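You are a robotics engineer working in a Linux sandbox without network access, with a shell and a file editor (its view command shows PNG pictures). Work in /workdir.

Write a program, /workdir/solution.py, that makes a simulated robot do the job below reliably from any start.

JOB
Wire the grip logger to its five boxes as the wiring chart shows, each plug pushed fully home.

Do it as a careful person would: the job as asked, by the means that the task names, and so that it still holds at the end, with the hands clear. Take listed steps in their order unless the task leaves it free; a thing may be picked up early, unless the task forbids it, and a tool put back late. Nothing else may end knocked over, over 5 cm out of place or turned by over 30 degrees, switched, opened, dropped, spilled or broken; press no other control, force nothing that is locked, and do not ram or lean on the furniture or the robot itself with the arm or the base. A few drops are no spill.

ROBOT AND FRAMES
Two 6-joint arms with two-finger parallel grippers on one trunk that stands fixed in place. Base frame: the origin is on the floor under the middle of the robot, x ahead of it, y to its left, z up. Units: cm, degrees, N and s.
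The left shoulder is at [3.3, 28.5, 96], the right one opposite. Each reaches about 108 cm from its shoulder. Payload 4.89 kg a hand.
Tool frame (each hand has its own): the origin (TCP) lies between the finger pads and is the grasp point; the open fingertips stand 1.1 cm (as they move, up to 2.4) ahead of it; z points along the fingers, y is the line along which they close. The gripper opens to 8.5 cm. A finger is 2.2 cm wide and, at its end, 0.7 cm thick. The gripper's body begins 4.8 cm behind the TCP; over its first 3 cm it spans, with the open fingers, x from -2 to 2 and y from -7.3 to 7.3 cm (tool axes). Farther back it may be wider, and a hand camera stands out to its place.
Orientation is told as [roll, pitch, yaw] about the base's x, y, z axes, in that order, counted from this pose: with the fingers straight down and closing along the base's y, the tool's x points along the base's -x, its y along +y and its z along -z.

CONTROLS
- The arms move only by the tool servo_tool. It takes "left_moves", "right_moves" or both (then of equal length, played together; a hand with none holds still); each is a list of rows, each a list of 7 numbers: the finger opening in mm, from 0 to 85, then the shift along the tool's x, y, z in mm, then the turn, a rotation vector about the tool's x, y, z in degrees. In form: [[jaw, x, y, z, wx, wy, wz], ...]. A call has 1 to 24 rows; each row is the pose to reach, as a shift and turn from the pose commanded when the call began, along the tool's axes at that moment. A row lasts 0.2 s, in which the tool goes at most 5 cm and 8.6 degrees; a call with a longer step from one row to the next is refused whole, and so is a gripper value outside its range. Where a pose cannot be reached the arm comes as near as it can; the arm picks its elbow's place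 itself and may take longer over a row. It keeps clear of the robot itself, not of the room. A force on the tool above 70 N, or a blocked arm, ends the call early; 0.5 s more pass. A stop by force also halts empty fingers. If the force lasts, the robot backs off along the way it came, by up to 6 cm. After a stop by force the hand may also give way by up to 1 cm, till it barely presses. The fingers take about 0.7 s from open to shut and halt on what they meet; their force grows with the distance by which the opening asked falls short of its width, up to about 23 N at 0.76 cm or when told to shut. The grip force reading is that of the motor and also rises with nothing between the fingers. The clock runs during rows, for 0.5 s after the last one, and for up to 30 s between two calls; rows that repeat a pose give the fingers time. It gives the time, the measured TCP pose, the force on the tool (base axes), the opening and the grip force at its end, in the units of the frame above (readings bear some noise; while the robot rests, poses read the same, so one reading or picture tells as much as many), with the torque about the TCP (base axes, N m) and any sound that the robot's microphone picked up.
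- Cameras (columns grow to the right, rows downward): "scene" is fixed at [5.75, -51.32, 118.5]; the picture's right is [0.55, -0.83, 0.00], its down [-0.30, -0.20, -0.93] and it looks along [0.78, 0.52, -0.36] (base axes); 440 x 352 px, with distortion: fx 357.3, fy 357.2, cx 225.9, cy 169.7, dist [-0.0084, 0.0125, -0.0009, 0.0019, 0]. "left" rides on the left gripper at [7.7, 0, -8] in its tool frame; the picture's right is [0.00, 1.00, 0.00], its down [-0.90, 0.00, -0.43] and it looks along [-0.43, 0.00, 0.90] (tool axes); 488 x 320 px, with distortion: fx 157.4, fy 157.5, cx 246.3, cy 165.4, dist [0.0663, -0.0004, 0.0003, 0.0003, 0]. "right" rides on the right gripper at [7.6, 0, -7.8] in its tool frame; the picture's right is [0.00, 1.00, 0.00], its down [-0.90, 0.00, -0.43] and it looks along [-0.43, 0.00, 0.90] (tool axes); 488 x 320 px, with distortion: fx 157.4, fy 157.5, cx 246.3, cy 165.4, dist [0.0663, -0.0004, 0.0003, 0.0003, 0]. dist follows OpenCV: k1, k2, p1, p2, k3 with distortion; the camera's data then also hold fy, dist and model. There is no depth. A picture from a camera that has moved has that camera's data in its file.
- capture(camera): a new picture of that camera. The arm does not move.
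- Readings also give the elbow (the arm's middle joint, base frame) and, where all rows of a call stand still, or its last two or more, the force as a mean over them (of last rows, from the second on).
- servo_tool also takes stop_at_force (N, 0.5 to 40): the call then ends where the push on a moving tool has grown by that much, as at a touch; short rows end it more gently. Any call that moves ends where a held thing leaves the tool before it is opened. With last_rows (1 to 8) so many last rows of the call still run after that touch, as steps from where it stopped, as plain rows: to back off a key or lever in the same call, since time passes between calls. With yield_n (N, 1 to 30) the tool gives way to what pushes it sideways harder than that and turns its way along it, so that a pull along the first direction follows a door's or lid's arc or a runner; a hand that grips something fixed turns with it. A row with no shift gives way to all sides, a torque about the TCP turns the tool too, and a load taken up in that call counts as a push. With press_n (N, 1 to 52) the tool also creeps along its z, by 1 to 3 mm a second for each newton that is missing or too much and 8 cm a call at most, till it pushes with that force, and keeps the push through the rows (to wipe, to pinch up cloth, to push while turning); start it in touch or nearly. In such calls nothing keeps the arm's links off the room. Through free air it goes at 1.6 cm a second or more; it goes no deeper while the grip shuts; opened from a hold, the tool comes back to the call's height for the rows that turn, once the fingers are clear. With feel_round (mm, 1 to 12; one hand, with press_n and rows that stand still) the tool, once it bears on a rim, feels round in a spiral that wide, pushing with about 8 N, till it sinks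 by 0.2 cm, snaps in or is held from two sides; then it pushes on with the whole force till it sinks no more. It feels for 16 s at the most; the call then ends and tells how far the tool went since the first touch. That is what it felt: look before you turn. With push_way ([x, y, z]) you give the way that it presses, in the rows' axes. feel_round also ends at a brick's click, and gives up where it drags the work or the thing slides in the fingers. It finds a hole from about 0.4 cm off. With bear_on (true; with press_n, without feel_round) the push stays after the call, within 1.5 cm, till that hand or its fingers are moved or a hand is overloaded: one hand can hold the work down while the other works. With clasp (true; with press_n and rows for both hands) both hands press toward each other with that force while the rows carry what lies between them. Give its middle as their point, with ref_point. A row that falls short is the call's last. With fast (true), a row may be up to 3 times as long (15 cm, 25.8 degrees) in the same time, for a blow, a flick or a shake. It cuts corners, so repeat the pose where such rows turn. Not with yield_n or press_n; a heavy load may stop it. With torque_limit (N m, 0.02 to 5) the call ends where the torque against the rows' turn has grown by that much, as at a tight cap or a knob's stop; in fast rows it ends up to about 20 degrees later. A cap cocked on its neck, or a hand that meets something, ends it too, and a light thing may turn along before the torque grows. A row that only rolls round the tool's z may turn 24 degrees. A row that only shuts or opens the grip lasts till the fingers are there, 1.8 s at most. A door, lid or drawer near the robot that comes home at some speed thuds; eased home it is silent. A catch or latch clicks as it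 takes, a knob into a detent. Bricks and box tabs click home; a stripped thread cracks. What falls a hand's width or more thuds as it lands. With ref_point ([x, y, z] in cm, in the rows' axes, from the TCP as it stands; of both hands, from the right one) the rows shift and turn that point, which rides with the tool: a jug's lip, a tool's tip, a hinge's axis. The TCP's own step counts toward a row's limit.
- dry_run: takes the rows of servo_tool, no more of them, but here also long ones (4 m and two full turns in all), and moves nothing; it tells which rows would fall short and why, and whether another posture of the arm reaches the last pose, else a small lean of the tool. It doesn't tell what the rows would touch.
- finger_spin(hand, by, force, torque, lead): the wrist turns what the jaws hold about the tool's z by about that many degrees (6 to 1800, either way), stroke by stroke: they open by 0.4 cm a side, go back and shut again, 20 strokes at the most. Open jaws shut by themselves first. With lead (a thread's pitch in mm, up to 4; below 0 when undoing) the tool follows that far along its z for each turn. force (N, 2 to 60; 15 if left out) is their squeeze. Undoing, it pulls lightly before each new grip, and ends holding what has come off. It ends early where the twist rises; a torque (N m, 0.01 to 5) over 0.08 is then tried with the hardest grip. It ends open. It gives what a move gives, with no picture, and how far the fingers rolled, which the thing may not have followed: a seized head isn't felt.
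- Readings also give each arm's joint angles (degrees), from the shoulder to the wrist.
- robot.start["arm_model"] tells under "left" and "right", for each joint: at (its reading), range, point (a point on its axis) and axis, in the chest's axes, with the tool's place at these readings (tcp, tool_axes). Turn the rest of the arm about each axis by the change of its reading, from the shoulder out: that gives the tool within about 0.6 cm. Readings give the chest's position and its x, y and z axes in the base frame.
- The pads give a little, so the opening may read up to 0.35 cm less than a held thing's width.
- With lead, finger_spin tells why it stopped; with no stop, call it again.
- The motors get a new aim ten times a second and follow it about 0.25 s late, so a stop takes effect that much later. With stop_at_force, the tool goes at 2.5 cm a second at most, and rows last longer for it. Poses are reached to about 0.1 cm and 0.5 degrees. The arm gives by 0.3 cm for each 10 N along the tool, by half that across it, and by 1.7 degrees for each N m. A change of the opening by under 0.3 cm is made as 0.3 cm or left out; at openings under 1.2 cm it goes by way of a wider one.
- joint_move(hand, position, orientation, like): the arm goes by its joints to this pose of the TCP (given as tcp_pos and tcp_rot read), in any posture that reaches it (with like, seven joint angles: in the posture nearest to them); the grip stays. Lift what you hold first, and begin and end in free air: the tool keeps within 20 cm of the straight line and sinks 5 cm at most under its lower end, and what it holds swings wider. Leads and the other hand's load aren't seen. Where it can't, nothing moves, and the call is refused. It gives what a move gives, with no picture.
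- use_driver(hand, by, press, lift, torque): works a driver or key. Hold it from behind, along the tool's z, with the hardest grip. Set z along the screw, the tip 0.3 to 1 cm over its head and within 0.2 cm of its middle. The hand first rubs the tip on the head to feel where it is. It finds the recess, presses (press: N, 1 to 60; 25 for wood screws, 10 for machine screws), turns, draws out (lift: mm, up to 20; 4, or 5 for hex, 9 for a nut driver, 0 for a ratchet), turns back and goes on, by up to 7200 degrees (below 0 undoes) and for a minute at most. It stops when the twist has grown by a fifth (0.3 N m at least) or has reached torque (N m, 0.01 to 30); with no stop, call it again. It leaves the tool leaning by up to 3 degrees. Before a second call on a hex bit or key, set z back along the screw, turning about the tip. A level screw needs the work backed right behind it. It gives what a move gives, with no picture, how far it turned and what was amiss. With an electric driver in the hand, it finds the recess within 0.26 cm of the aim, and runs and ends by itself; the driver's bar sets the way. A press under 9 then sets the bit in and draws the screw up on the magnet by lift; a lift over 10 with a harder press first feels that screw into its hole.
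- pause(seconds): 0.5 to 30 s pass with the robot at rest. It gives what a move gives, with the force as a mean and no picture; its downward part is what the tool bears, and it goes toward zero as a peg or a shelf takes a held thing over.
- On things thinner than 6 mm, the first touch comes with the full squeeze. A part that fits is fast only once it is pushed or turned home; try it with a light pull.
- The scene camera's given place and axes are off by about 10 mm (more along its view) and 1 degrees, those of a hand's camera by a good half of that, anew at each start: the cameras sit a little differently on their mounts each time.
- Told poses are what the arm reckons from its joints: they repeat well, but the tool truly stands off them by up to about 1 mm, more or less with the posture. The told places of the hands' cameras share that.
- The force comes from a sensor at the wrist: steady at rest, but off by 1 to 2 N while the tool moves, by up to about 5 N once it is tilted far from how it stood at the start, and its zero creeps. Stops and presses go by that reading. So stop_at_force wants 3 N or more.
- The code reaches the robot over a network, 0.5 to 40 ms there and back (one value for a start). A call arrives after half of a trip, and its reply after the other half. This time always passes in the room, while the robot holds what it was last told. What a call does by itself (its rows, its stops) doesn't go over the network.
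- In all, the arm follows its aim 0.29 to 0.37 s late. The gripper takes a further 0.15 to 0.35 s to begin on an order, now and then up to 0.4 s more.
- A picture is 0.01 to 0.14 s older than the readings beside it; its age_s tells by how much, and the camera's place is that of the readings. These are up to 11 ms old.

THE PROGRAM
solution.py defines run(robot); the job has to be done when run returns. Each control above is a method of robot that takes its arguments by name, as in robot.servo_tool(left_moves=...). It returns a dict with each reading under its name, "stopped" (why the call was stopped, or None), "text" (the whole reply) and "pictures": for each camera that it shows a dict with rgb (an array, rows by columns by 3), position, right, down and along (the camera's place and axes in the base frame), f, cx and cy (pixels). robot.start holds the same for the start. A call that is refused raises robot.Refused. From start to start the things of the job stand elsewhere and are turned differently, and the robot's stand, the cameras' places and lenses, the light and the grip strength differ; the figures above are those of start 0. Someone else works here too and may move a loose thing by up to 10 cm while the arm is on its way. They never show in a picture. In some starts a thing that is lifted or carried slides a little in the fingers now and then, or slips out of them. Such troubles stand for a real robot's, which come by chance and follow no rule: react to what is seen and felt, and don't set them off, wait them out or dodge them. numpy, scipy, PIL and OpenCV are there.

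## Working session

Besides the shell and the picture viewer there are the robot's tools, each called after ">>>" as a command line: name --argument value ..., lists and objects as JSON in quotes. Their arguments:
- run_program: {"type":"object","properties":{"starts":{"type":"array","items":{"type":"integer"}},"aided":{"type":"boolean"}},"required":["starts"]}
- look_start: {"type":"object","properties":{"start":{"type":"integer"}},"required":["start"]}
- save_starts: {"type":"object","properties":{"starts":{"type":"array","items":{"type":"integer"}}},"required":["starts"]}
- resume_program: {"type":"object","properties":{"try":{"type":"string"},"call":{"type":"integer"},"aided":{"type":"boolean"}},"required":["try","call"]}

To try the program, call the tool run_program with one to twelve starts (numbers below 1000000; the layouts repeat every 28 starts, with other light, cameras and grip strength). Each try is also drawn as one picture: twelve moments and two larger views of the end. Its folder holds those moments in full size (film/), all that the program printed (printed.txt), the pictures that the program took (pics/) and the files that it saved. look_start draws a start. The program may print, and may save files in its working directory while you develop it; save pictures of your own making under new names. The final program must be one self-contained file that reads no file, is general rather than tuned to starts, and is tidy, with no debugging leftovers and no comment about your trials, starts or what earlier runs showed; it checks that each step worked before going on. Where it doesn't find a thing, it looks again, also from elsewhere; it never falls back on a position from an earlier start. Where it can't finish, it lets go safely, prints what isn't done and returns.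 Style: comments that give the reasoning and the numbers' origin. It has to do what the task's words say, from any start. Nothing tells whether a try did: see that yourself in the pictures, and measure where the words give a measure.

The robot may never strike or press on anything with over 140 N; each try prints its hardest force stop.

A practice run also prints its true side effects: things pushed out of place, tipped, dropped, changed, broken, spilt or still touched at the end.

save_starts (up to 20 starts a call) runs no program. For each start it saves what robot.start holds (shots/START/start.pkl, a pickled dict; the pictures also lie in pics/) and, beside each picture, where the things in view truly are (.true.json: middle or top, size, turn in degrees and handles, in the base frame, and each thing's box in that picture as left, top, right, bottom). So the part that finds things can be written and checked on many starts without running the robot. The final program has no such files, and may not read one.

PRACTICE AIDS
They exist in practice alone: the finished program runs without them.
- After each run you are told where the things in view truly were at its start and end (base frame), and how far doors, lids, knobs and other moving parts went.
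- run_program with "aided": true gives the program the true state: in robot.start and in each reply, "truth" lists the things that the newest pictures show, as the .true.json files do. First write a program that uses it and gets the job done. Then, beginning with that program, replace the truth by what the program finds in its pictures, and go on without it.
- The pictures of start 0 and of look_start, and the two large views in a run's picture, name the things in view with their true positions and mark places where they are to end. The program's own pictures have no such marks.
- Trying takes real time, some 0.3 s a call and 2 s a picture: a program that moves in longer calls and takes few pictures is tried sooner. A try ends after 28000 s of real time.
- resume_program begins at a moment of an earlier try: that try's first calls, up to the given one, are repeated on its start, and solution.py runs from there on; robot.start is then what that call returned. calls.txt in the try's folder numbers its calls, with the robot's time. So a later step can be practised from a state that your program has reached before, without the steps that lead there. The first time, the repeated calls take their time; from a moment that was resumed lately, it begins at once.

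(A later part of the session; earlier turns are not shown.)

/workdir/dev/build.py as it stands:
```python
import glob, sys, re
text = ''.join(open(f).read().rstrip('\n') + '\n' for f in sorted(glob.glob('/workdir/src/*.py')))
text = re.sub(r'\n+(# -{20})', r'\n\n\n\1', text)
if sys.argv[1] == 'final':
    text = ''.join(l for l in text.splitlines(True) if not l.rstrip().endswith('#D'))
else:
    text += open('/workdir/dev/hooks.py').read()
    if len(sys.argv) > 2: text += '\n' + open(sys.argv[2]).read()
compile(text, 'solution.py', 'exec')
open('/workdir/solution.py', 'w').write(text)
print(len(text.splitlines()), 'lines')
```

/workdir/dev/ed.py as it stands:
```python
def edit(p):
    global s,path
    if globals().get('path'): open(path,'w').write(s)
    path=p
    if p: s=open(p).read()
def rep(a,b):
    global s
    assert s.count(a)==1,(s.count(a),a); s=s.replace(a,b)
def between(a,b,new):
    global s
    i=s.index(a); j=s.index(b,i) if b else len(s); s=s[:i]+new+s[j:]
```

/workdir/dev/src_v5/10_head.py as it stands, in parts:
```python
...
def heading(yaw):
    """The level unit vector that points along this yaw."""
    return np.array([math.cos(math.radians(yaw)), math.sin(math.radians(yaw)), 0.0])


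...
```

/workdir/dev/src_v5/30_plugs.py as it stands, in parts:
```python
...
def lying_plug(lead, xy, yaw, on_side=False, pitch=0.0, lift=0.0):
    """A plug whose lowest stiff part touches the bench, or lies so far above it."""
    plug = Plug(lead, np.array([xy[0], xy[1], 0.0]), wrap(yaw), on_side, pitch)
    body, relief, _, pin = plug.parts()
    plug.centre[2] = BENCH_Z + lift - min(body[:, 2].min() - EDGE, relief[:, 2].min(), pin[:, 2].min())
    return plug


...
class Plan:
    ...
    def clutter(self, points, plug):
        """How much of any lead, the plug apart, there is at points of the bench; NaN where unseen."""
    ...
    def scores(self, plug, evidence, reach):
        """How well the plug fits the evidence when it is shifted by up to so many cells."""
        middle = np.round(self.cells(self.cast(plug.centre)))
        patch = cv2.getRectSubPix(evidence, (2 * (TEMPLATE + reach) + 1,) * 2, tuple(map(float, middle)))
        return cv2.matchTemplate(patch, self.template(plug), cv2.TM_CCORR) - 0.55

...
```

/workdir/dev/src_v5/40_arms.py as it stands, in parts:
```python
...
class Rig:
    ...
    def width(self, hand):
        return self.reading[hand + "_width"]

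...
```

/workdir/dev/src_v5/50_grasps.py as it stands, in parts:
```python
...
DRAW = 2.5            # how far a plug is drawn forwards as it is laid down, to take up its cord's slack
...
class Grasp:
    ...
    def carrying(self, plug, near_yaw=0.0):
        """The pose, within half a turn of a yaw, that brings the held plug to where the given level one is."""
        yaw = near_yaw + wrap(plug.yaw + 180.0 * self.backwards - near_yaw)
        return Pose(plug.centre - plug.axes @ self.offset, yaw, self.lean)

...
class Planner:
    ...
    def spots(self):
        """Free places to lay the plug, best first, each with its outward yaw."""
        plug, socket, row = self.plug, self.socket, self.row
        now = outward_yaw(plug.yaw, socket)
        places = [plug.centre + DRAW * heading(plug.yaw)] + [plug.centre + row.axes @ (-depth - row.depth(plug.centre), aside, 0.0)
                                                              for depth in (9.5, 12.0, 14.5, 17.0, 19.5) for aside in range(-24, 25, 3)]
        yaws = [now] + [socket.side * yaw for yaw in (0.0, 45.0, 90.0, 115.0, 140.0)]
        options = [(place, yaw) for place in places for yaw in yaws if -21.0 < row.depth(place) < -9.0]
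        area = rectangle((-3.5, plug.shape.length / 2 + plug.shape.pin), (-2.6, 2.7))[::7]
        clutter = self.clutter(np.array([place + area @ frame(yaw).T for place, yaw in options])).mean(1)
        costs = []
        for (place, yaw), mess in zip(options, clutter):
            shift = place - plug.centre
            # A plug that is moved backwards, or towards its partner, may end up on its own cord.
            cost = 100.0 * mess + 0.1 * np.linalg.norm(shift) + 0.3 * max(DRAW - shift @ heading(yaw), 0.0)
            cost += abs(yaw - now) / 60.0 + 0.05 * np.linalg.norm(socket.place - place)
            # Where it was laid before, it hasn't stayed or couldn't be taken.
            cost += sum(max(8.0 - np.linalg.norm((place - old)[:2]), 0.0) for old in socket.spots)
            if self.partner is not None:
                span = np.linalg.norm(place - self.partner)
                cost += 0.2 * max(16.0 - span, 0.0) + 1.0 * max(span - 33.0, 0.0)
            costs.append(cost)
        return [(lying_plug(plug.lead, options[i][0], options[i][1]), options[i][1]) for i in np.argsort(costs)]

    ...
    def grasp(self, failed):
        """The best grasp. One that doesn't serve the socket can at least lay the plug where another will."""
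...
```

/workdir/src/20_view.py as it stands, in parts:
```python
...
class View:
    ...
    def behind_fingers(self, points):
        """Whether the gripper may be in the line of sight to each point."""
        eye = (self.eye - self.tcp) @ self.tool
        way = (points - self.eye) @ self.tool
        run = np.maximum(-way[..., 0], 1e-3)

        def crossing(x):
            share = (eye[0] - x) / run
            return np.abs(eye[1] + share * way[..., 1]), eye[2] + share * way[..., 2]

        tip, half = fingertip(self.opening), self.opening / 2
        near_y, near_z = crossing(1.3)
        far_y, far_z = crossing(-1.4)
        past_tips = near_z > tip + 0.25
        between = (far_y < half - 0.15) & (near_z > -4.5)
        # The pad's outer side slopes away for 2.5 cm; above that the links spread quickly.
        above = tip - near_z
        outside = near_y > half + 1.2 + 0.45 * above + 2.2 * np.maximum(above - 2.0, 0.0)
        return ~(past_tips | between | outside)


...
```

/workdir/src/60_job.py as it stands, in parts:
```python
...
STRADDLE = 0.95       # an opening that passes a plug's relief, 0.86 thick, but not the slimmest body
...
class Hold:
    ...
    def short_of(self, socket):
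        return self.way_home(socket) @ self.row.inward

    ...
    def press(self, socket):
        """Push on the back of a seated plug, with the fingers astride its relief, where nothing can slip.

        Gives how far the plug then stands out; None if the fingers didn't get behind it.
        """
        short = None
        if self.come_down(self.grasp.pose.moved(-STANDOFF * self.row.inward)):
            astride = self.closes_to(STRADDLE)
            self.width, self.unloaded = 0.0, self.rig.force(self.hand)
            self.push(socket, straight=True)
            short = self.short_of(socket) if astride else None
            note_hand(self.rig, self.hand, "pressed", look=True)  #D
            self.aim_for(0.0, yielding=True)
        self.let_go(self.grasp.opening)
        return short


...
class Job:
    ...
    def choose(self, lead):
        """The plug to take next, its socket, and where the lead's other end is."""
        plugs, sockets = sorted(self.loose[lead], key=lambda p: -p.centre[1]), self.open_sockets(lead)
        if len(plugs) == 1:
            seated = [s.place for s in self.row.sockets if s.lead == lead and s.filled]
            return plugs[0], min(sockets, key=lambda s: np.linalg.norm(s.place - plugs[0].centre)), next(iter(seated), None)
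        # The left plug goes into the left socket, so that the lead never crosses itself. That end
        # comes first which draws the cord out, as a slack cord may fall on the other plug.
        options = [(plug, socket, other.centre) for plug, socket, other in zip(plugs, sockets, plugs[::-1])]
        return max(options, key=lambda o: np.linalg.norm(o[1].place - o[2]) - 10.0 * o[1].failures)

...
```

```bash
cd /workdir && export OMP_NUM_THREADS=1; cat > /tmp/e.py <<'E'
exec(open('/workdir/dev/ed.py').read())
edit('/workdir/src/60_job.py')
rep('''            short = self.short_of(socket) if astride else None
''','''            # The push may have wedged the fingers open and onto the body.
            short = self.short_of(socket) if astride and self.rig.width(self.hand) < STRADDLE + 0.2 else None
''')
edit(None)
E
python3 /tmp/e.py; sed -n '/^  545 /,/^  690 /p' runs/021_start87/dev.txt | grep -v stock | cut -c1-220; python3 dev/pl.py 3 8 021_start87:80@75,9 84@75,9 96@75,9 127@72,9 129 134
```

```text
  545 c326 TASK black [74.33  9.88 74.65] 160 SUPPLY
  555 c332   measure v79 n3 m0.66/0.64 p0 l0.00 | true p-1 d [-0.12  0.14 -0.05] y-1
  555 c332 pick L yaw158 t6 a-0.6 D/3 | -0.6:2^ 0.5:5^ 1.3:6^ -1.6:4^ -2.8:10
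  562 c335     STOP stopped in row 9 (left hand): the force on the tool changed by as much as was asked; the commanded pose now lies on the row's line, as far along as the tool got
  564 c335     down [75.15  9.33 77.67] F [-0.7  0.1  1.1] w 2.44 stopped in row 9 (left hand): the force on the too 
  572 c339 TASK black [74.33  9.83 74.65] 160 SUPPLY
  579 c345   measure v83 n3 m0.66/0.56 p0 l0.00 | true p-1 d [-0.12 -0.05 -0.05] y-1
  579 c345 pick L yaw-19 t6 a1.3 B | -0.6:14^ 0.5:10^ 1.3:7^ -1.6:10^ -2.8:10
  586 c348     STOP stopped in row 8 (left hand): the force on the tool changed by as much as was asked; the commanded pose now lies on the row's line, as far along as the tool got
  589 c348     down [72.96 10.3  77.8 ] F [-0.4 -0.3  1.6] w 2.41 stopped in row 8 (left hand): the force on the too 
  594 c352 TASK black [78.19  5.21 74.65] -20 POWER
  601 c358   measure v87 n3 m0.22/0.54 p-2 l0.00 | true p-1 d [-3.48  3.1  -0.  ] y164
  601 c358 UNSURE
  607 c360 TASK black [72.75  8.79 74.65] 137 SUPPLY
  618 c366   measure v91 n3 m0.67/0.46 p0 l0.00 | true p-1 d [-0.1   0.13 -0.05] y-1
  618 c366 pick L yaw158 t6 a-0.6 D | -0.6:16^ 0.5:19^ 1.3:21^ -1.6:10^ -2.8:11
  625 c369     STOP stopped in row 9 (left hand): the force on the tool changed by as much as was asked; the commanded pose now lies on the row's line, as far along as the tool got
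  628 c369     down [75.08  9.39 77.66] F [-0.5  0.   1.4] w 2.48 stopped in row 9 (left hand): the force on the too 
  636 c373 TASK black [72.64  8.74 74.65] 137 POWER
  644 c379   measure v95 n3 m0.66/0.55 p-4 l0.00 | true p-8 d [-0.04 -0.19 -0.15] y0
  644 c379 pick L yaw-44 t10 a-0.6 B | -0.6:1^ 0.5:2^ 1.3:3^ -1.6:4^ -2.8:7
  651 c382     STOP stopped in row 9 (left hand): the force on the tool changed by as much as was asked; the commanded pose now lies on the row's line, as far along as the tool got
  654 c382     down [72.83  8.55 77.83] F [-0.5 -0.2  1.8] w 2.44 stopped in row 9 (left hand): the force on the too 
  659 c386 TASK black [72.67  8.73 74.65] 137 SUPPLY
  668 c392   measure v99 n3 m0.70/0.65 p-6 l0.00 | true p-8 d [-0.08 -0.03 -0.1 ] y0
  668 c392 pick L yaw136 t0 a1.3  | -0.6:14^ 0.5:9^ 1.3:5^ -1.6:10^ -2.8:8
  674 c395     STOP stopped in row 9 (left hand): the force on the tool changed by as much as was asked; the commanded pose now lies on the row's line, as far along as the tool got
  677 c395     down [71.68  9.48 77.7 ] F [-0.7  0.2  0.8] w 2.37 stopped in row 9 (left hand): the force on the too 
  684 c399 TASK black [72.67  8.73 74.65] 10.0 DRAW
  688 c401 pick L yaw-15 t6 a-3.0 B | -0.6:14^ 0.5:9^ 1.3:5^ -1.6:10^ -2.8:8
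  695 c404     down [76.69  9.31 76.76] F [-0.9  0.7  4. ] w 2.44  
  697 c405     soft -0.03 1.0 0.95
  699 c407     shut [76.72  9.22 76.78] F [ 0.6 -1.7  3.7] w 0.75   v104 TRUE black [74.08  9.93 74.7 ] off [-2.74  0.02 -2.08] dyaw 179 pitch 0
  699 c407 lay [74.44 -5.72 76.72] -15 0.0
  708 c408     carried [76.76 -6.27 79.01] F [ 0.1  1.3 -0.4] w 0.75  
  710 c410     laid [74.49 -5.68 76.8 ] F [-0.1  0.8  1.1] w 0.75   v105 TRUE black [71.88 -4.97 74.7 ] off [-2.71  0.01 -2.1 ] dyaw 179 pitch 0
  716 c414 TASK black [76.55 -3.87 74.65] -113 SUPPLY
  725 c420   measure v107 n3 m0.51/0.67 p0 l0.00 | true p-6 d [-3.76 -0.48 -0.24] y49
  725 c420 LOOPED
  725 c420 TASK black [76.51 -4.03 74.65] 10.0 DRAW
  736 c422 pick L yaw90 t6 a-3.0  | -0.6:2^+3 0.5:16^ 1.3:17^ -1.6:5^+5 -2.8:17+5
  744 c425     down [76.75  0.82 76.68] F [-0.5 -0.4 -0.7] w 2.37  
  745 c426     soft -0.03 0.1 0.95
  747 c428     shut [76.75  0.82 76.67] F [-0.3  0.1 -0.5] w 0.23   v111
  747 c428 lay [71.47  9.82 76.72] 90 0.0
  753 c429     carried [71.51  7.26 79.24] F [-0.4  0.4 -0.7] w 0.23  
  753 c430     STOP stopped in row 10 (left hand): the force on the tool changed by as much as was asked; the commanded pose now lies on the row's line, as far along as the tool got
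  755 c431     laid [71.4   9.69 77.52] F [-0.5 -0.6  0.4] w 0.23 stopped in row 10 (left hand): the force on the to  v112 TRUE black [73.28  9.91 75.35] off [ 0.22 -1.88 -2.17] dyaw 9 pitch -23
  763 c435 TASK black [70.39  7.08 74.65] -176 POWER
  774 c442   measure v114 n3 m0.69/0.66 p-8 l0.00 | true p-11 d [-0.14 -0.04 -0.16] y1
  774 c442 pick L yaw-183 t-2 a-0.6 D | -0.6:0 0.5:1 1.3:2 -1.6:3 -2.8:7
  782 c445     down [70.96  6.84 76.93] F [-0.1  0.  -0.3] w 2.41  
  784 c446     soft -0.0 0.1 1.4000000000000001
  785 c448     shut [70.95  6.84 76.92] F [-0.2  0.1 -0.5] w 1.27   v117 TRUE black [70.28  6.91 74.88] off [ 0.68 -0.03 -2.04] dyaw -0 pitch -11
  795 c450     carried [82.6  11.85 82.08] F [ 0.2  0.2 -0.6] w 1.33  
  797 c452     before [82.62 11.85 79.57] F [-0.1  0.1 -0.6] w 1.33   v118 TRUE black [83.52 11.9  77.69] off [ 0.9   0.05 -1.88] dyaw -1 pitch -3
  802 c456     push 0.11 24.6 1.27 4 [0.   0.66 5.2 ]
  804 c458     pull 0 -6.6
  805 c459     push 0.1 26.5 1.27 1 [-0.   -0.04  5.7 ]
  811 c463     push 0.14 23.3 1.27 1 [0.   0.16 4.2 ]
  815 c466 SEATED
  817 c468 TASK black [73.75  9.55 74.65] 126 SUPPLY
  826 c474   measure v120 n3 m0.74/0.40 p-2 l0.00 | true p-9 d [-0.06  0.07 -0.19] y0
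  826 c474 pick L yaw123 t4 a-2.8  | -0.6:39^ 0.5:35^ 1.3:31^ -1.6:26^ -2.8:26
  834 c477     down [75.22  6.85 76.73] F [-0.5 -0.3  3. ] w 2.44  
  836 c478     soft 0.01 3.6 0.95
  838 c480     shut [75.27  6.91 76.8 ] F [ 0.5 -1.3  3.2] w 0.68   v123 TRUE black [73.74  9.61 74.92] off [ 3.09 -0.2  -1.88] dyaw -6 pitch 11
  838 c480 lay [71.1   9.91 76.65] 123 -0.0
  842 c481     carried [72.43  7.86 78.92] F [ 0.3 -1.  -0.6] w 0.68  
  844 c483     laid [71.07  9.85 76.78] F [ 0.8 -1.7  2.4] w 0.68   v124 TRUE black [69.44 12.61 75.03] off [ 3.2  -0.13 -1.75] dyaw -5 pitch 13
  852 c487 TASK black [71.11  9.27 74.65] 133 SUPPLY
  861 c493   measure v126 n3 m0.82/0.91 p-6 l0.00 | true p-9 d [-0.05  0.06 -0.3 ] y7
  861 c493 pick L yaw130 t0 a-0.6 D | -0.6:0 0.5:1 1.3:2 -1.6:4^ -2.8:11
  869 c496     down [71.37  8.7  76.82] F [-0.3 -0.4 -0.5] w 2.41  
  870 c497     soft 0.39 17.9 1.4000000000000001
  870 c498     HELDUP [71.38  8.69 76.83] F [-0.3 -0.1 -0.5] w 1.79   v129 TRUE black [70.93  9.2  75.08] off [ 0.68  0.01 -1.75] dyaw -6 pitch -9
  878 c502 TASK black [71.12  9.22 74.65] 133 SUPPLY
  887 c508   measure v131 n3 m0.82/0.87 p-4 l0.00 | true p-8 d [-0.03  0.05 -0.35] y7
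  887 c508 pick L yaw132 t2 a-0.6 D | -0.6:12 0.5:7 1.3:4 -1.6:11^ -2.8:11
  896 c511     down [71.46  8.56 76.73] F [-0.5 -0.6 -0.7] w 2.44  
  898 c512     soft 0.39 18.0 1.4000000000000001
  898 c513     HELDUP [71.45  8.55 76.73] F [-0.7 -0.8 -0.8] w 1.79   v134 TRUE black [70.93  9.1  75.08] off [ 0.76  0.02 -1.65] dyaw -6 pitch -8
  905 c517 TASK black [71.08  9.18 74.65] 135 SUPPLY
  914 c523   measure v136 n3 m0.83/0.81 p-4 l0.00 | true p-8 d [-0.13  0.03 -0.35] y6
  914 c523 pick L yaw132 t2 a1.3  | -0.6:24 0.5:13 1.3:5 -1.6:17^ -2.8:10
  923 c526     down [70.2   9.9  76.66] F [-0.5 -0.3 -0.3] w 2.37  
  925 c527     soft 0.39 16.9 1.4000000000000001
  925 c528     HELDUP [70.22  9.93 76.66] F [-0.4 -0.3 -0.3] w 1.79   v139 TRUE black [71.03  9.1  75.08] off [-1.16 -0.05 -1.58] dyaw -6 pitch -8
  932 c532 TASK black [71.08  9.18 74.65] 10.0 DRAW
  936 c534 pick L yaw-30 t6 a-3.0 B | -0.6:24 0.5:13 1.3:5 -1.6:17^ -2.8:10
  944 c537     down [75.06  5.45 76.61] F [ 0.1 -0.4 -0.1] w 2.37  
  946 c538     soft 0.01 0.1 0.95
  952 c540     shut [75.06  5.45 76.61] F [-0.2 -0.4  0. ] w 0.33   v142
  952 c540 lay [74.44 -6.54 76.72] -30 0.0
  959 c541     carried [76.59 -7.76 79.22] F [ 0.4  1.9 -0.8] w 0.33  
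  962 c543     laid [74.44 -6.55 76.68] F [ 0.5  0.4 -0.1] w 0.33   v143
  968 c547 TASK red [75.03 32.9  74.75] 176 CH A
  978 c553   measure v145 n3 m0.78/0.85 p0 l0.00 | true p0 d [-0.12  0.11  0.05] y1
  978 c553 pick L yaw-170 t6 a-0.4 D/11 | -0.4:0 0.5:1 1.5:2 -1.8:3 -3.0:9 2.9:3
  988 c556     down [75.58 32.53 76.76] F [-0.7 -1.  -0.6] w 2.89  
  990 c557     soft 0.0 0.1 1.6
  991 c559     shut [75.58 32.53 76.78] F [-0.6 -0.6  0.1] w 1.52   v148 TRUE red [74.79 32.36 74.8 ] off [ 0.81  0.03 -1.98] dyaw -0 pitch 0
 1007 c561     carried [80.58  7.49 82.1 ] F [-0.1 -0.2 -0.6] w 1.52  
 1009 c563     before [80.56  7.48 79.65] F [ 0.   0.2 -0.8] w 1.52   v149 TRUE red [81.4  7.5 77.6] off [ 0.84  0.02 -2.05] dyaw 0 pitch 0
 1017 c570     push 0.13 23.4 1.48 7 [0.   1.16 4.4 ]
 1019 c572     pull 0 -5.8
 1020 c573     push 0.09 25.3 1.48 1 [0.   0.26 3.8 ]
 1026 c577     push 0.09 22.8 1.48 1 [0.   0.96 2.4 ]
 1031 c580 SEATED
 1033 c582 TASK red [73.37 36.24 74.75] 115 LEFT FINGER
 1042 c588   measure v151 n3 m0.80/0.85 p0 l0.00 | true p0 d [-0.02  0.03  0.05] y0
 1042 c588 pick L yaw114 t6 a-0.4 D | -0.4:0 0.5:1 1.5:2 -1.8:3 -3.0:6 2.9:3
 1051 c591     down [73.57 35.49 76.83] F [-0.5 -0.4 -0.3] w 2.6  
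 1052 c592     soft 0.0 0.1 1.6
 1054 c594     shut [73.56 35.49 76.83] F [-0.2 -0.5 -0.2] w 1.48   v154 TRUE red [73.27 36.08 74.8 ] off [ 0.66  0.03 -2.03] dyaw 0 pitch 0
 1064 c595     carried [80.63 22.63 82.09] F [-0.1 -0.1 -0.7] w 1.52  
 1066 c597     before [80.58 22.6  79.64] F [-0.1 -0.5 -0.8] w 1.52   v155 TRUE red [81.2 22.6 77.6] off [ 0.62  0.   -2.04] dyaw 0 pitch 0
 1074 c604     push 0.01 22.7 1.48 7 [-0.   -1.44  6.3 ]
 1076 c606     pull 0 -3.9
 1078 c607     push -0.01 27.5 1.48 1 [-0.   -0.65  6.9 ]
 1085 c612     push -0.03 23.9 1.48 2 [0.   0.66 2.2 ]
 1089 c615 SEATED
 1089 c615 TASK red [86.5  22.58 77.55] 0 AGAIN LEFT FINGER
 1093 c618     down [81.61 22.58 79.56] F [-0.3 -0.6 -0.2] w 2.48  
 1095 c619     soft 0.05 0.0 0.95
 1098 c622     push 0.11 23.7 1.0 3 [0.   1.66 3.9 ]
 1098 c623     pressed [82.29 22.53 79.57] F [-24.1   1.2   3.4] w 1.0   v156 TRUE red [85.  22.5 77.6] off [ 2.71 -0.02 -1.97] dyaw 0 pitch 0
 1103 c626 TASK black [86.48 11.86 77.56] 0 AGAIN POWER
 1107 c629     down [81.97 11.86 79.59] F [-0.1 -0.3 -1.1] w 2.27  
 1109 c630     soft 0.01 0.0 0.95
 1112 c632     push 0.12 22.8 0.96 2 [0.   1.86 3.8 ]
 1112 c633     pressed [82.66 11.81 79.58] F [-23.    1.    3.1] w 0.96   v157 TRUE black [85.22 11.8  77.6 ] off [ 2.56 -0.01 -1.98] dyaw -0 pitch 1
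 1116 c636 TASK red [86.47  7.45 77.58] 0 AGAIN CH A
 1121 c639     down [81.59  7.53 79.47] F [ 0.  -0.6 -0.6] w 2.72  
 1123 c640     soft 0.05 0.0 0.95
 1125 c642     push 0.11 22.4 1.0 2 [0.   1.96 4.  ]
 1125 c643     pressed [82.25  7.42 79.51] F [-22.4   1.2   3.6] w 1.0   v158 TRUE red [85.   7.4 77.6] off [ 2.75 -0.01 -1.91] dyaw 0 pitch 0
 1130 c646 TASK yellow [86.46  3.05 77.6 ] 0 AGAIN CH B
 1134 c649     down [81.53  3.02 79.53] F [ 0.2 -0.3 -0.6] w 2.64  
 1136 c650     soft -0.07 0.1 0.95
 1139 c652     push 0.11 22.6 0.92 2 [0.   0.36 3.  ]
 1139 c653     pressed [82.25  2.97 79.5 ] F [-22.4   0.2   2.7] w 0.92   v159 TRUE yellow [85.   3.  77.6] off [ 2.75  0.02 -1.9 ] dyaw -0 pitch 0
 1143 c656 TASK white [86.44 -1.34 77.59] 0 AGAIN VIDEO
 1151 c659     down [81.84 -1.29 79.49] F [-0.4 -0.4  0.4] w 2.83  
 1153 c660     soft -0.03 0.3 0.95
 1156 c663     push 0.11 25.3 0.92 3 [-0.01 -3.24  2.3 ]
 1156 c664     pressed [82.63 -1.37 79.51] F [-25.9  -3.6   3.4] w 0.92   v160 TRUE white [85.25 -1.4  77.6 ] off [ 2.62 -0.04 -1.91] dyaw -0 pitch 1
 1160 c667 TASK green [86.44 -5.75 77.6 ] 0 AGAIN NET
 1166 c670     down [81.92 -5.76 79.57] F [-0.5 -0.5  1.8] w 2.52  
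 1167 c671     soft 0.09 0.4 0.95
 1170 c674     push 0.13 21.9 1.04 3 [-0.   -1.44  3.4 ]
 1170 c675     pressed [82.61 -5.7  79.58] F [-22.5  -2.2   4.4] w 1.04   v161 TRUE green [85.25 -5.8  77.6 ] off [ 2.64 -0.1  -1.98] dyaw -0 pitch 1
 1175 c678 TASK yellow [ 86.42 -15.47  77.6 ] 0 AGAIN RIGHT FINGER
 1180 c681     down [ 81.55 -15.51  79.55] F [-0.8 -0.5  1.6] w 2.64  
 1182 c682     soft 0.05 0.4 0.95
 1185 c685     push 0.13 25.0 1.0 3 [-0.   -2.04  2.2 ]
 1185 c686     pressed [ 82.19 -15.48  79.49] F [-25.8  -3.2   3.8] w 1.0   v162 TRUE yellow [ 85.   -15.5   77.58] off [ 2.81 -0.02 -1.91] dyaw 0 pitch 1
 1189 c689 TASK white [ 86.41 -25.47  77.6 ] 0 AGAIN CAMERA
 1194 c692     down [ 81.9  -25.51  79.54] F [ 0.1 -0.9  1.3] w 2.89  
 1196 c693     soft 0.05 0.1 0.95
 1198 c695     push 0.1 25.0 1.0 2 [-0.   -2.04  3.7 ]
 1198 c696     pressed [ 82.61 -25.48  79.51] F [-25.2  -2.4   4.6] w 1.0   v163 TRUE white [ 85.15 -25.5   77.6 ] off [ 2.54 -0.01 -1.91] dyaw 0 pitch 1
 1202 c699 TASK green [ 86.4  -35.48  77.59] 0 AGAIN NETWORK
 1208 c702     down [ 81.91 -35.41  79.52] F [ 0.4 -1.4  1.1] w 2.48  
 1209 c703     soft 0.05 0.1 0.95
 1212 c705     push 0.07 25.2 1.0 2 [-0.   -0.34  4.2 ]
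 1212 c706     pressed [ 82.63 -35.43  79.49] F [-24.7  -1.2   5.1] w 1.0   v164 TRUE green [ 85.25 -35.5   77.6 ] off [ 2.62 -0.06 -1.89] dyaw 0 pitch 1
 1216 c709 SHORTS 0.11 0.12 0.11 0.11 0.11 0.13 0.13 0.10 0.07
 1219 c711 TASK black [73.13  5.69 74.65] 85 SUPPLY
 1228 c717   measure v166 n3 m0.77/0.83 p0 l0.00 | true p0 d [-0.01  0.01 -0.25] y0
 1228 c717 pick L yaw84 t6 a-0.6 D | -0.6:2^ 0.5:3^ 1.3:3^ -1.6:5^ -2.8:21
 1237 c720     down [73.08  4.82 77.09] F [ 0.4 -0.3  2.1] w 2.41  
 1239 c721     soft 0.04 0.5 1.4000000000000001
 1241 c723     shut [73.09  4.81 77.02] F [ 0.1 -0.1 -0.4] w 1.33   v169 TRUE black [73.21  5.72 74.81] off [ 0.92 -0.03 -2.21] dyaw 0 pitch 5
 1258 c725     carried [82.68 34.62 82.39] F [ 0.  -0.6 -0.3] w 1.33  
 1260 c727     before [82.58 34.56 79.94] F [-0.1 -0.5 -0.8] w 1.33   v170 TRUE black [83.42 34.6  77.71] off [ 0.84  0.04 -2.23] dyaw -0 pitch 5
 1264 c731     push -0.03 23.3 1.27 4 [-0.   -1.74  1.7 ]
 1266 c733     pull 0 -5.9
 1268 c734     push -0.03 22.5 1.27 1 [-0.   -2.34  1.9 ]
 1274 c738     push -0.03 24.5 1.27 1 [-0.   -0.34  1.  ]
 1278 c741 SEATED
 1278 c741 TASK black [86.52 34.6  77.55] 0 AGAIN SUPPLY
 1283 c744     down [81.97 34.61 79.5 ] F [ 0.  -1.2 -0.3] w 2.27  
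 1284 c745     soft 0.05 0.1 0.95
 1286 c747     push 0.16 22.7 1.0 2 [0.   0.16 4.3 ]
 1286 c748     pressed [82.66 34.56 79.61] F [-23.3  -1.7   4.1] w 1.0   v171 TRUE black [85.22 34.5  77.5 ] off [ 2.57 -0.04 -2.11] dyaw 0 pitch 1
 1291 c751 TASK red [86.5  22.58 77.55] 0 AGAIN LEFT FINGER
 1296 c754     down [81.62 22.59 79.57] F [ 0.  -0.8 -0.4] w 2.68  
 1298 c755     soft 0.05 0.0 0.95
 1302 c759     push 0.12 23.5 1.0 4 [0.   0.26 3.1 ]
 1302 c760     pressed [82.28 22.54 79.58] F [-23.4  -0.4   2.5] w 1.0   v172 TRUE red [85.  22.5 77.6] off [ 2.72 -0.03 -1.98] dyaw 0 pitch 0
 1306 c763 TASK black [86.48 11.86 77.56] 0 AGAIN POWER
 1311 c766     down [81.92 11.86 79.51] F [-0.7 -0.7 -0.2] w 2.27  
 1313 c767     soft 0.05 0.7 0.95
 1317 c771     push 0.1 24.3 1.0 4 [0.   0.56 3.4 ]
 1317 c772     pressed [82.68 11.82 79.58] F [-25.   -0.5   3. ] w 1.0   v173 TRUE black [85.22 11.8  77.6 ] off [ 2.54 -0.02 -1.98] dyaw 0 pitch 0
 1322 c775 TASK red [86.47  7.45 77.58] 0 AGAIN CH A
 1326 c778     down [81.53  7.43 79.56] F [-0.6 -0.1 -0.3] w 2.44  
 1328 c779     soft -0.07 0.2 0.95
 1332 c783     push 0.1 24.7 0.88 4 [0.   0.46 2.8 ]
 1332 c784     pressed [82.26  7.37 79.59] F [-25.1  -0.1   2.3] w 0.88   v174 TRUE red [85.   7.4 77.6] off [ 2.74  0.03 -1.99] dyaw 0 pitch 0
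 1336 c787 TASK yellow [86.46  3.05 77.6 ] 0 AGAIN CH B
 1340 c790     down [81.55  3.05 79.55] F [-0.2 -0.6 -0.4] w 2.6  
 1342 c791     soft 0.05 0.7 0.95
 1344 c793     push 0.1 22.6 1.0 2 [0.   2.06 3.4 ]
 1344 c794     pressed [82.26  3.   79.52] F [-23.2   2.    3.2] w 1.0   v175 TRUE yellow [85.    3.   77.58] off [ 2.74  0.02 -1.94] dyaw 0 pitch 1
 1349 c797 TASK white [86.44 -1.34 77.59] 0 AGAIN VIDEO
 1356 c800     down [81.94 -1.32 79.55] F [-0.1 -0.3  0.5] w 2.76  
 1358 c801     soft -0.03 0.4 0.95
 1361 c804     push 0.1 25.6 0.96 3 [-0.   -2.64  3.4 ]
 1361 c805     pressed [82.64 -1.33 79.59] F [-25.8  -2.9   4.1] w 0.96   v176 TRUE white [85.25 -1.4  77.6 ] off [ 2.61 -0.07 -1.99] dyaw 0 pitch 1
 1366 c808 TASK green [86.44 -5.75 77.6 ] 0 AGAIN NET
 1370 c811     down [81.96 -5.73 79.5 ] F [ 0.1 -1.2  1.2] w 2.56  
 1372 c812     soft -0.03 0.2 0.95
 1375 c814     push 0.11 23.9 0.92 2 [-0.   -1.74  3.  ]
 1375 c815     pressed [82.63 -5.72 79.49] F [-24.2  -3.3   4.1] w 0.92   v177 TRUE green [85.25 -5.8  77.6 ] off [ 2.62 -0.07 -1.89] dyaw -1 pitch 1
 1379 c818 TASK yellow [ 86.42 -15.47  77.6 ] 0 AGAIN RIGHT FINGER
 1384 c821     down [ 81.53 -15.46  79.59] F [ 0.6 -0.4  3.1] w 2.6  
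 1386 c822     soft 0.09 2.7 0.95
 1390 c824     push 0.15 22.1 0.85 2 [-0.   -1.14  1.7 ]
 1390 c825     pressed [ 82.17 -15.42  79.42] F [-22.6  -1.4   3. ] w 0.85   v178 TRUE yellow [ 85.   -15.5   77.58] off [ 2.83 -0.07 -1.84] dyaw 0 pitch 1
 1390 c826     STOP stopped in row 2 (right hand): the held thing left the tool; the commanded pose is now the measured one
 1394 c828 TASK white [ 86.41 -25.47  77.6 ] 0 AGAIN CAMERA
 1399 c831     down [ 81.87 -25.48  79.52] F [ 0.  -0.8  0.7] w 2.64  
 1400 c832     soft -0.07 0.1 0.95
 1403 c834     push 0.1 22.5 0.88 2 [-0.   -2.24  3.5 ]
 1403 c835     pressed [ 82.61 -25.45  79.5 ] F [-22.9  -2.9   3.9] w 0.88   v179 TRUE white [ 85.15 -25.5   77.6 ] off [ 2.54 -0.03 -1.9 ] dyaw 0 pitch 1
 1407 c838 TASK green [ 86.4  -35.48  77.59] 0 AGAIN NETWORK
 1412 c841     down [ 81.94 -35.44  79.55] F [-0.5 -0.1  0.3] w 2.79  
 1414 c842     soft 0.01 0.1 0.95
 1416 c844     push 0.11 24.5 0.96 2 [-0.   -0.74  4.3 ]
 1416 c845     pressed [ 82.59 -35.42  79.53] F [-24.8  -0.9   4.3] w 0.96   v180 TRUE green [ 85.25 -35.5   77.6 ] off [ 2.66 -0.08 -1.93] dyaw 0 pitch 1
 1420 c848 SHORTS 0.16 0.12 0.10 0.10 0.10 0.10 0.11 0.15 0.10 0.11
```

View /workdir/view/a.png

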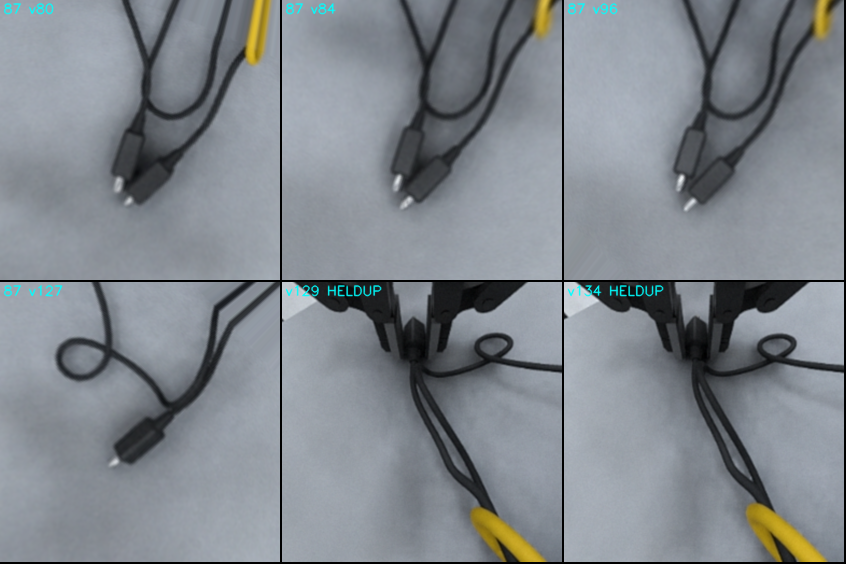

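```bash
cd /workdir && for r in runs/0{13,14,17,20,21}_start*; do n=$(grep -cE "^ *[0-9]+ c[0-9]+ +down .*stopped" $r/dev.txt); [ $n -gt 0 ] && echo -n "$(basename $r):$n "; done; echo; ls -d runs/0{13,14,17,20,21}_start* | wc -l; for r in runs/0{20,21}_start*; do echo -n "$(basename $r):$(grep -c HELDUP $r/dev.txt) "; done
```

```text
014_start25:1 014_start28:1 021_start67:1 021_start87:5 021_start93:2 
46
020_start59:1 020_start61:0 020_start62:0 020_start63:0 020_start64:0 020_start65:0 020_start66:0 020_start80:1 021_start108:0 021_start110:0 021_start111:0 021_start121:4 021_start67:0 021_start84:0 021_start87:3 021_start93:7 
```

```bash
cd /workdir && python3 dev/build.py final && awk 'length>120 {print FILENAME":"FNR": "length": "$0}' src/*.py | grep -v '#D$' | cut -c1-200; python3 -m pyflakes solution.py 2>&1 | head; python3 - <<'E'
import re,ast
s=open('/workdir/solution.py').read(); t=ast.parse(s)
names=set()
for n in ast.walk(t):
    if isinstance(n,(ast.FunctionDef,ast.ClassDef)): names.add(n.name)
    if isinstance(n,ast.Name) and isinstance(n.ctx,ast.Store): names.add(n.id)
    if isinstance(n,ast.Attribute) and isinstance(n.ctx,ast.Store): names.add(n.attr)
    if isinstance(n,ast.arg): names.add(n.arg)
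    if isinstance(n,ast.alias): names.add(n.asname or n.name)
print([n for n in names if len(re.findall(r'\b'+n+r'\b',s))<2])
for f in ast.walk(t):
    if isinstance(f,ast.FunctionDef):
        st={n.id for n in ast.walk(f) if isinstance(n,ast.Name) and isinstance(n.ctx,ast.Store)}|{a.arg for a in f.args.args}
        ld={n.id for n in ast.walk(f) if isinstance(n,ast.Name) and isinstance(n.ctx,ast.Load)}
        if st-ld-{'_','self'}: print(f.name,st-ld-{'_','self'})
E
grep -n "note\|print" solution.py
```

```text
1682 lines
src/30_plugs.py:310: 123:             scores.append(cv2.filter2D(own, -1, core / core.sum()) - 4.0 * cv2.filter2D(anything, -1, sides / sides.sum()))
src/30_plugs.py:363: 121:         """The plug as it truly lies. Cords may hold up its tail, its nose or both, which takes views from both sides."""
src/50_grasps.py:148: 122:             ahead = min(clutter[before & (way * area[:, 1] > 0.7)].sum() for way in (1, -1)) + clutter[top & before].sum()
src/50_grasps.py:159: 131:         places = [plug.centre + DRAW * heading(plug.yaw)] + [plug.centre + row.axes @ (-depth - row.depth(plug.centre), aside, 0.0)
src/50_grasps.py:160: 136:                                                               for depth in (9.5, 12.0, 14.5, 17.0, 19.5) for aside in range(-24, 25, 3)]
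src/50_grasps.py:190: 121:             pose = grasp.carrying(lying_plug(spot.lead, spot.centre, spot.yaw, grasp.plug.on_side), hand_yaw + yaw - now)
src/60_job.py:359: 124:             return plugs[0], min(sockets, key=lambda s: np.linalg.norm(s.place - plugs[0].centre)), next(iter(seated), None)
python3.13: No module named pyflakes
['far_z']
behind_fingers {'far_z'}
1682:    print("Not done: " + ", ".join(missing) if missing else "All ten plugs are home.")
```

```bash
cd /workdir && export OMP_NUM_THREADS=1; cat > /tmp/e.py <<'E'
exec(open('/workdir/dev/ed.py').read())
edit('/workdir/src/20_view.py')
rep("far_y, far_z = crossing(-1.4)","far_y = crossing(-1.4)[0]")
edit('/workdir/src/30_plugs.py')
rep('''            scores.append(cv2.filter2D(own, -1, core / core.sum()) - 4.0 * cv2.filter2D(anything, -1, sides / sides.sum()))
''','''            scores.append(cv2.filter2D(own, -1, core / core.sum())
                          - 4.0 * cv2.filter2D(anything, -1, sides / sides.sum()))
''')
rep('"""The plug as it truly lies. Cords may hold up its tail, its nose or both, which takes views from both sides."""','"""The plug as it truly lies. Cords may hold up its tail or its nose, which shows only from the sides."""')
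edit('/workdir/src/50_grasps.py')
rep('''            ahead = min(clutter[before & (way * area[:, 1] > 0.7)].sum() for way in (1, -1)) + clutter[top & before].sum()
''','''            ahead = min(clutter[before & (way * area[:, 1] > 0.7)].sum() for way in (1, -1))
            ahead += clutter[top & before].sum()
''')
between("        places = [plug.centre + DRAW","        yaws = [now]",'''        places = [plug.centre + DRAW * heading(plug.yaw)]
        places += [plug.centre + row.axes @ (-depth - row.depth(plug.centre), aside, 0.0)
                   for depth in (9.5, 12.0, 14.5, 17.0, 19.5) for aside in range(-24, 25, 3)]
''')
rep('''            pose = grasp.carrying(lying_plug(spot.lead, spot.centre, spot.yaw, grasp.plug.on_side), hand_yaw + yaw - now)
''','''            laid = lying_plug(spot.lead, spot.centre, spot.yaw, grasp.plug.on_side)
            pose = grasp.carrying(laid, hand_yaw + yaw - now)
''')
edit('/workdir/src/60_job.py')
rep('''            seated = [s.place for s in self.row.sockets if s.lead == lead and s.filled]
            return plugs[0], min(sockets, key=lambda s: np.linalg.norm(s.place - plugs[0].centre)), next(iter(seated), None)
''','''            seated = next((s.place for s in self.row.sockets if s.lead == lead and s.filled), None)
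            return plugs[0], min(sockets, key=lambda s: np.linalg.norm(s.place - plugs[0].centre)), seated
''')
edit(None)
E
python3 /tmp/e.py; python3 dev/build.py dev && timeout 500 python3 dev/mock.py 5 0.1 | tail -3
```

```text
1805 lines
All ten plugs are home.
clock 1081.0000000000007 calls 968 views 224
```

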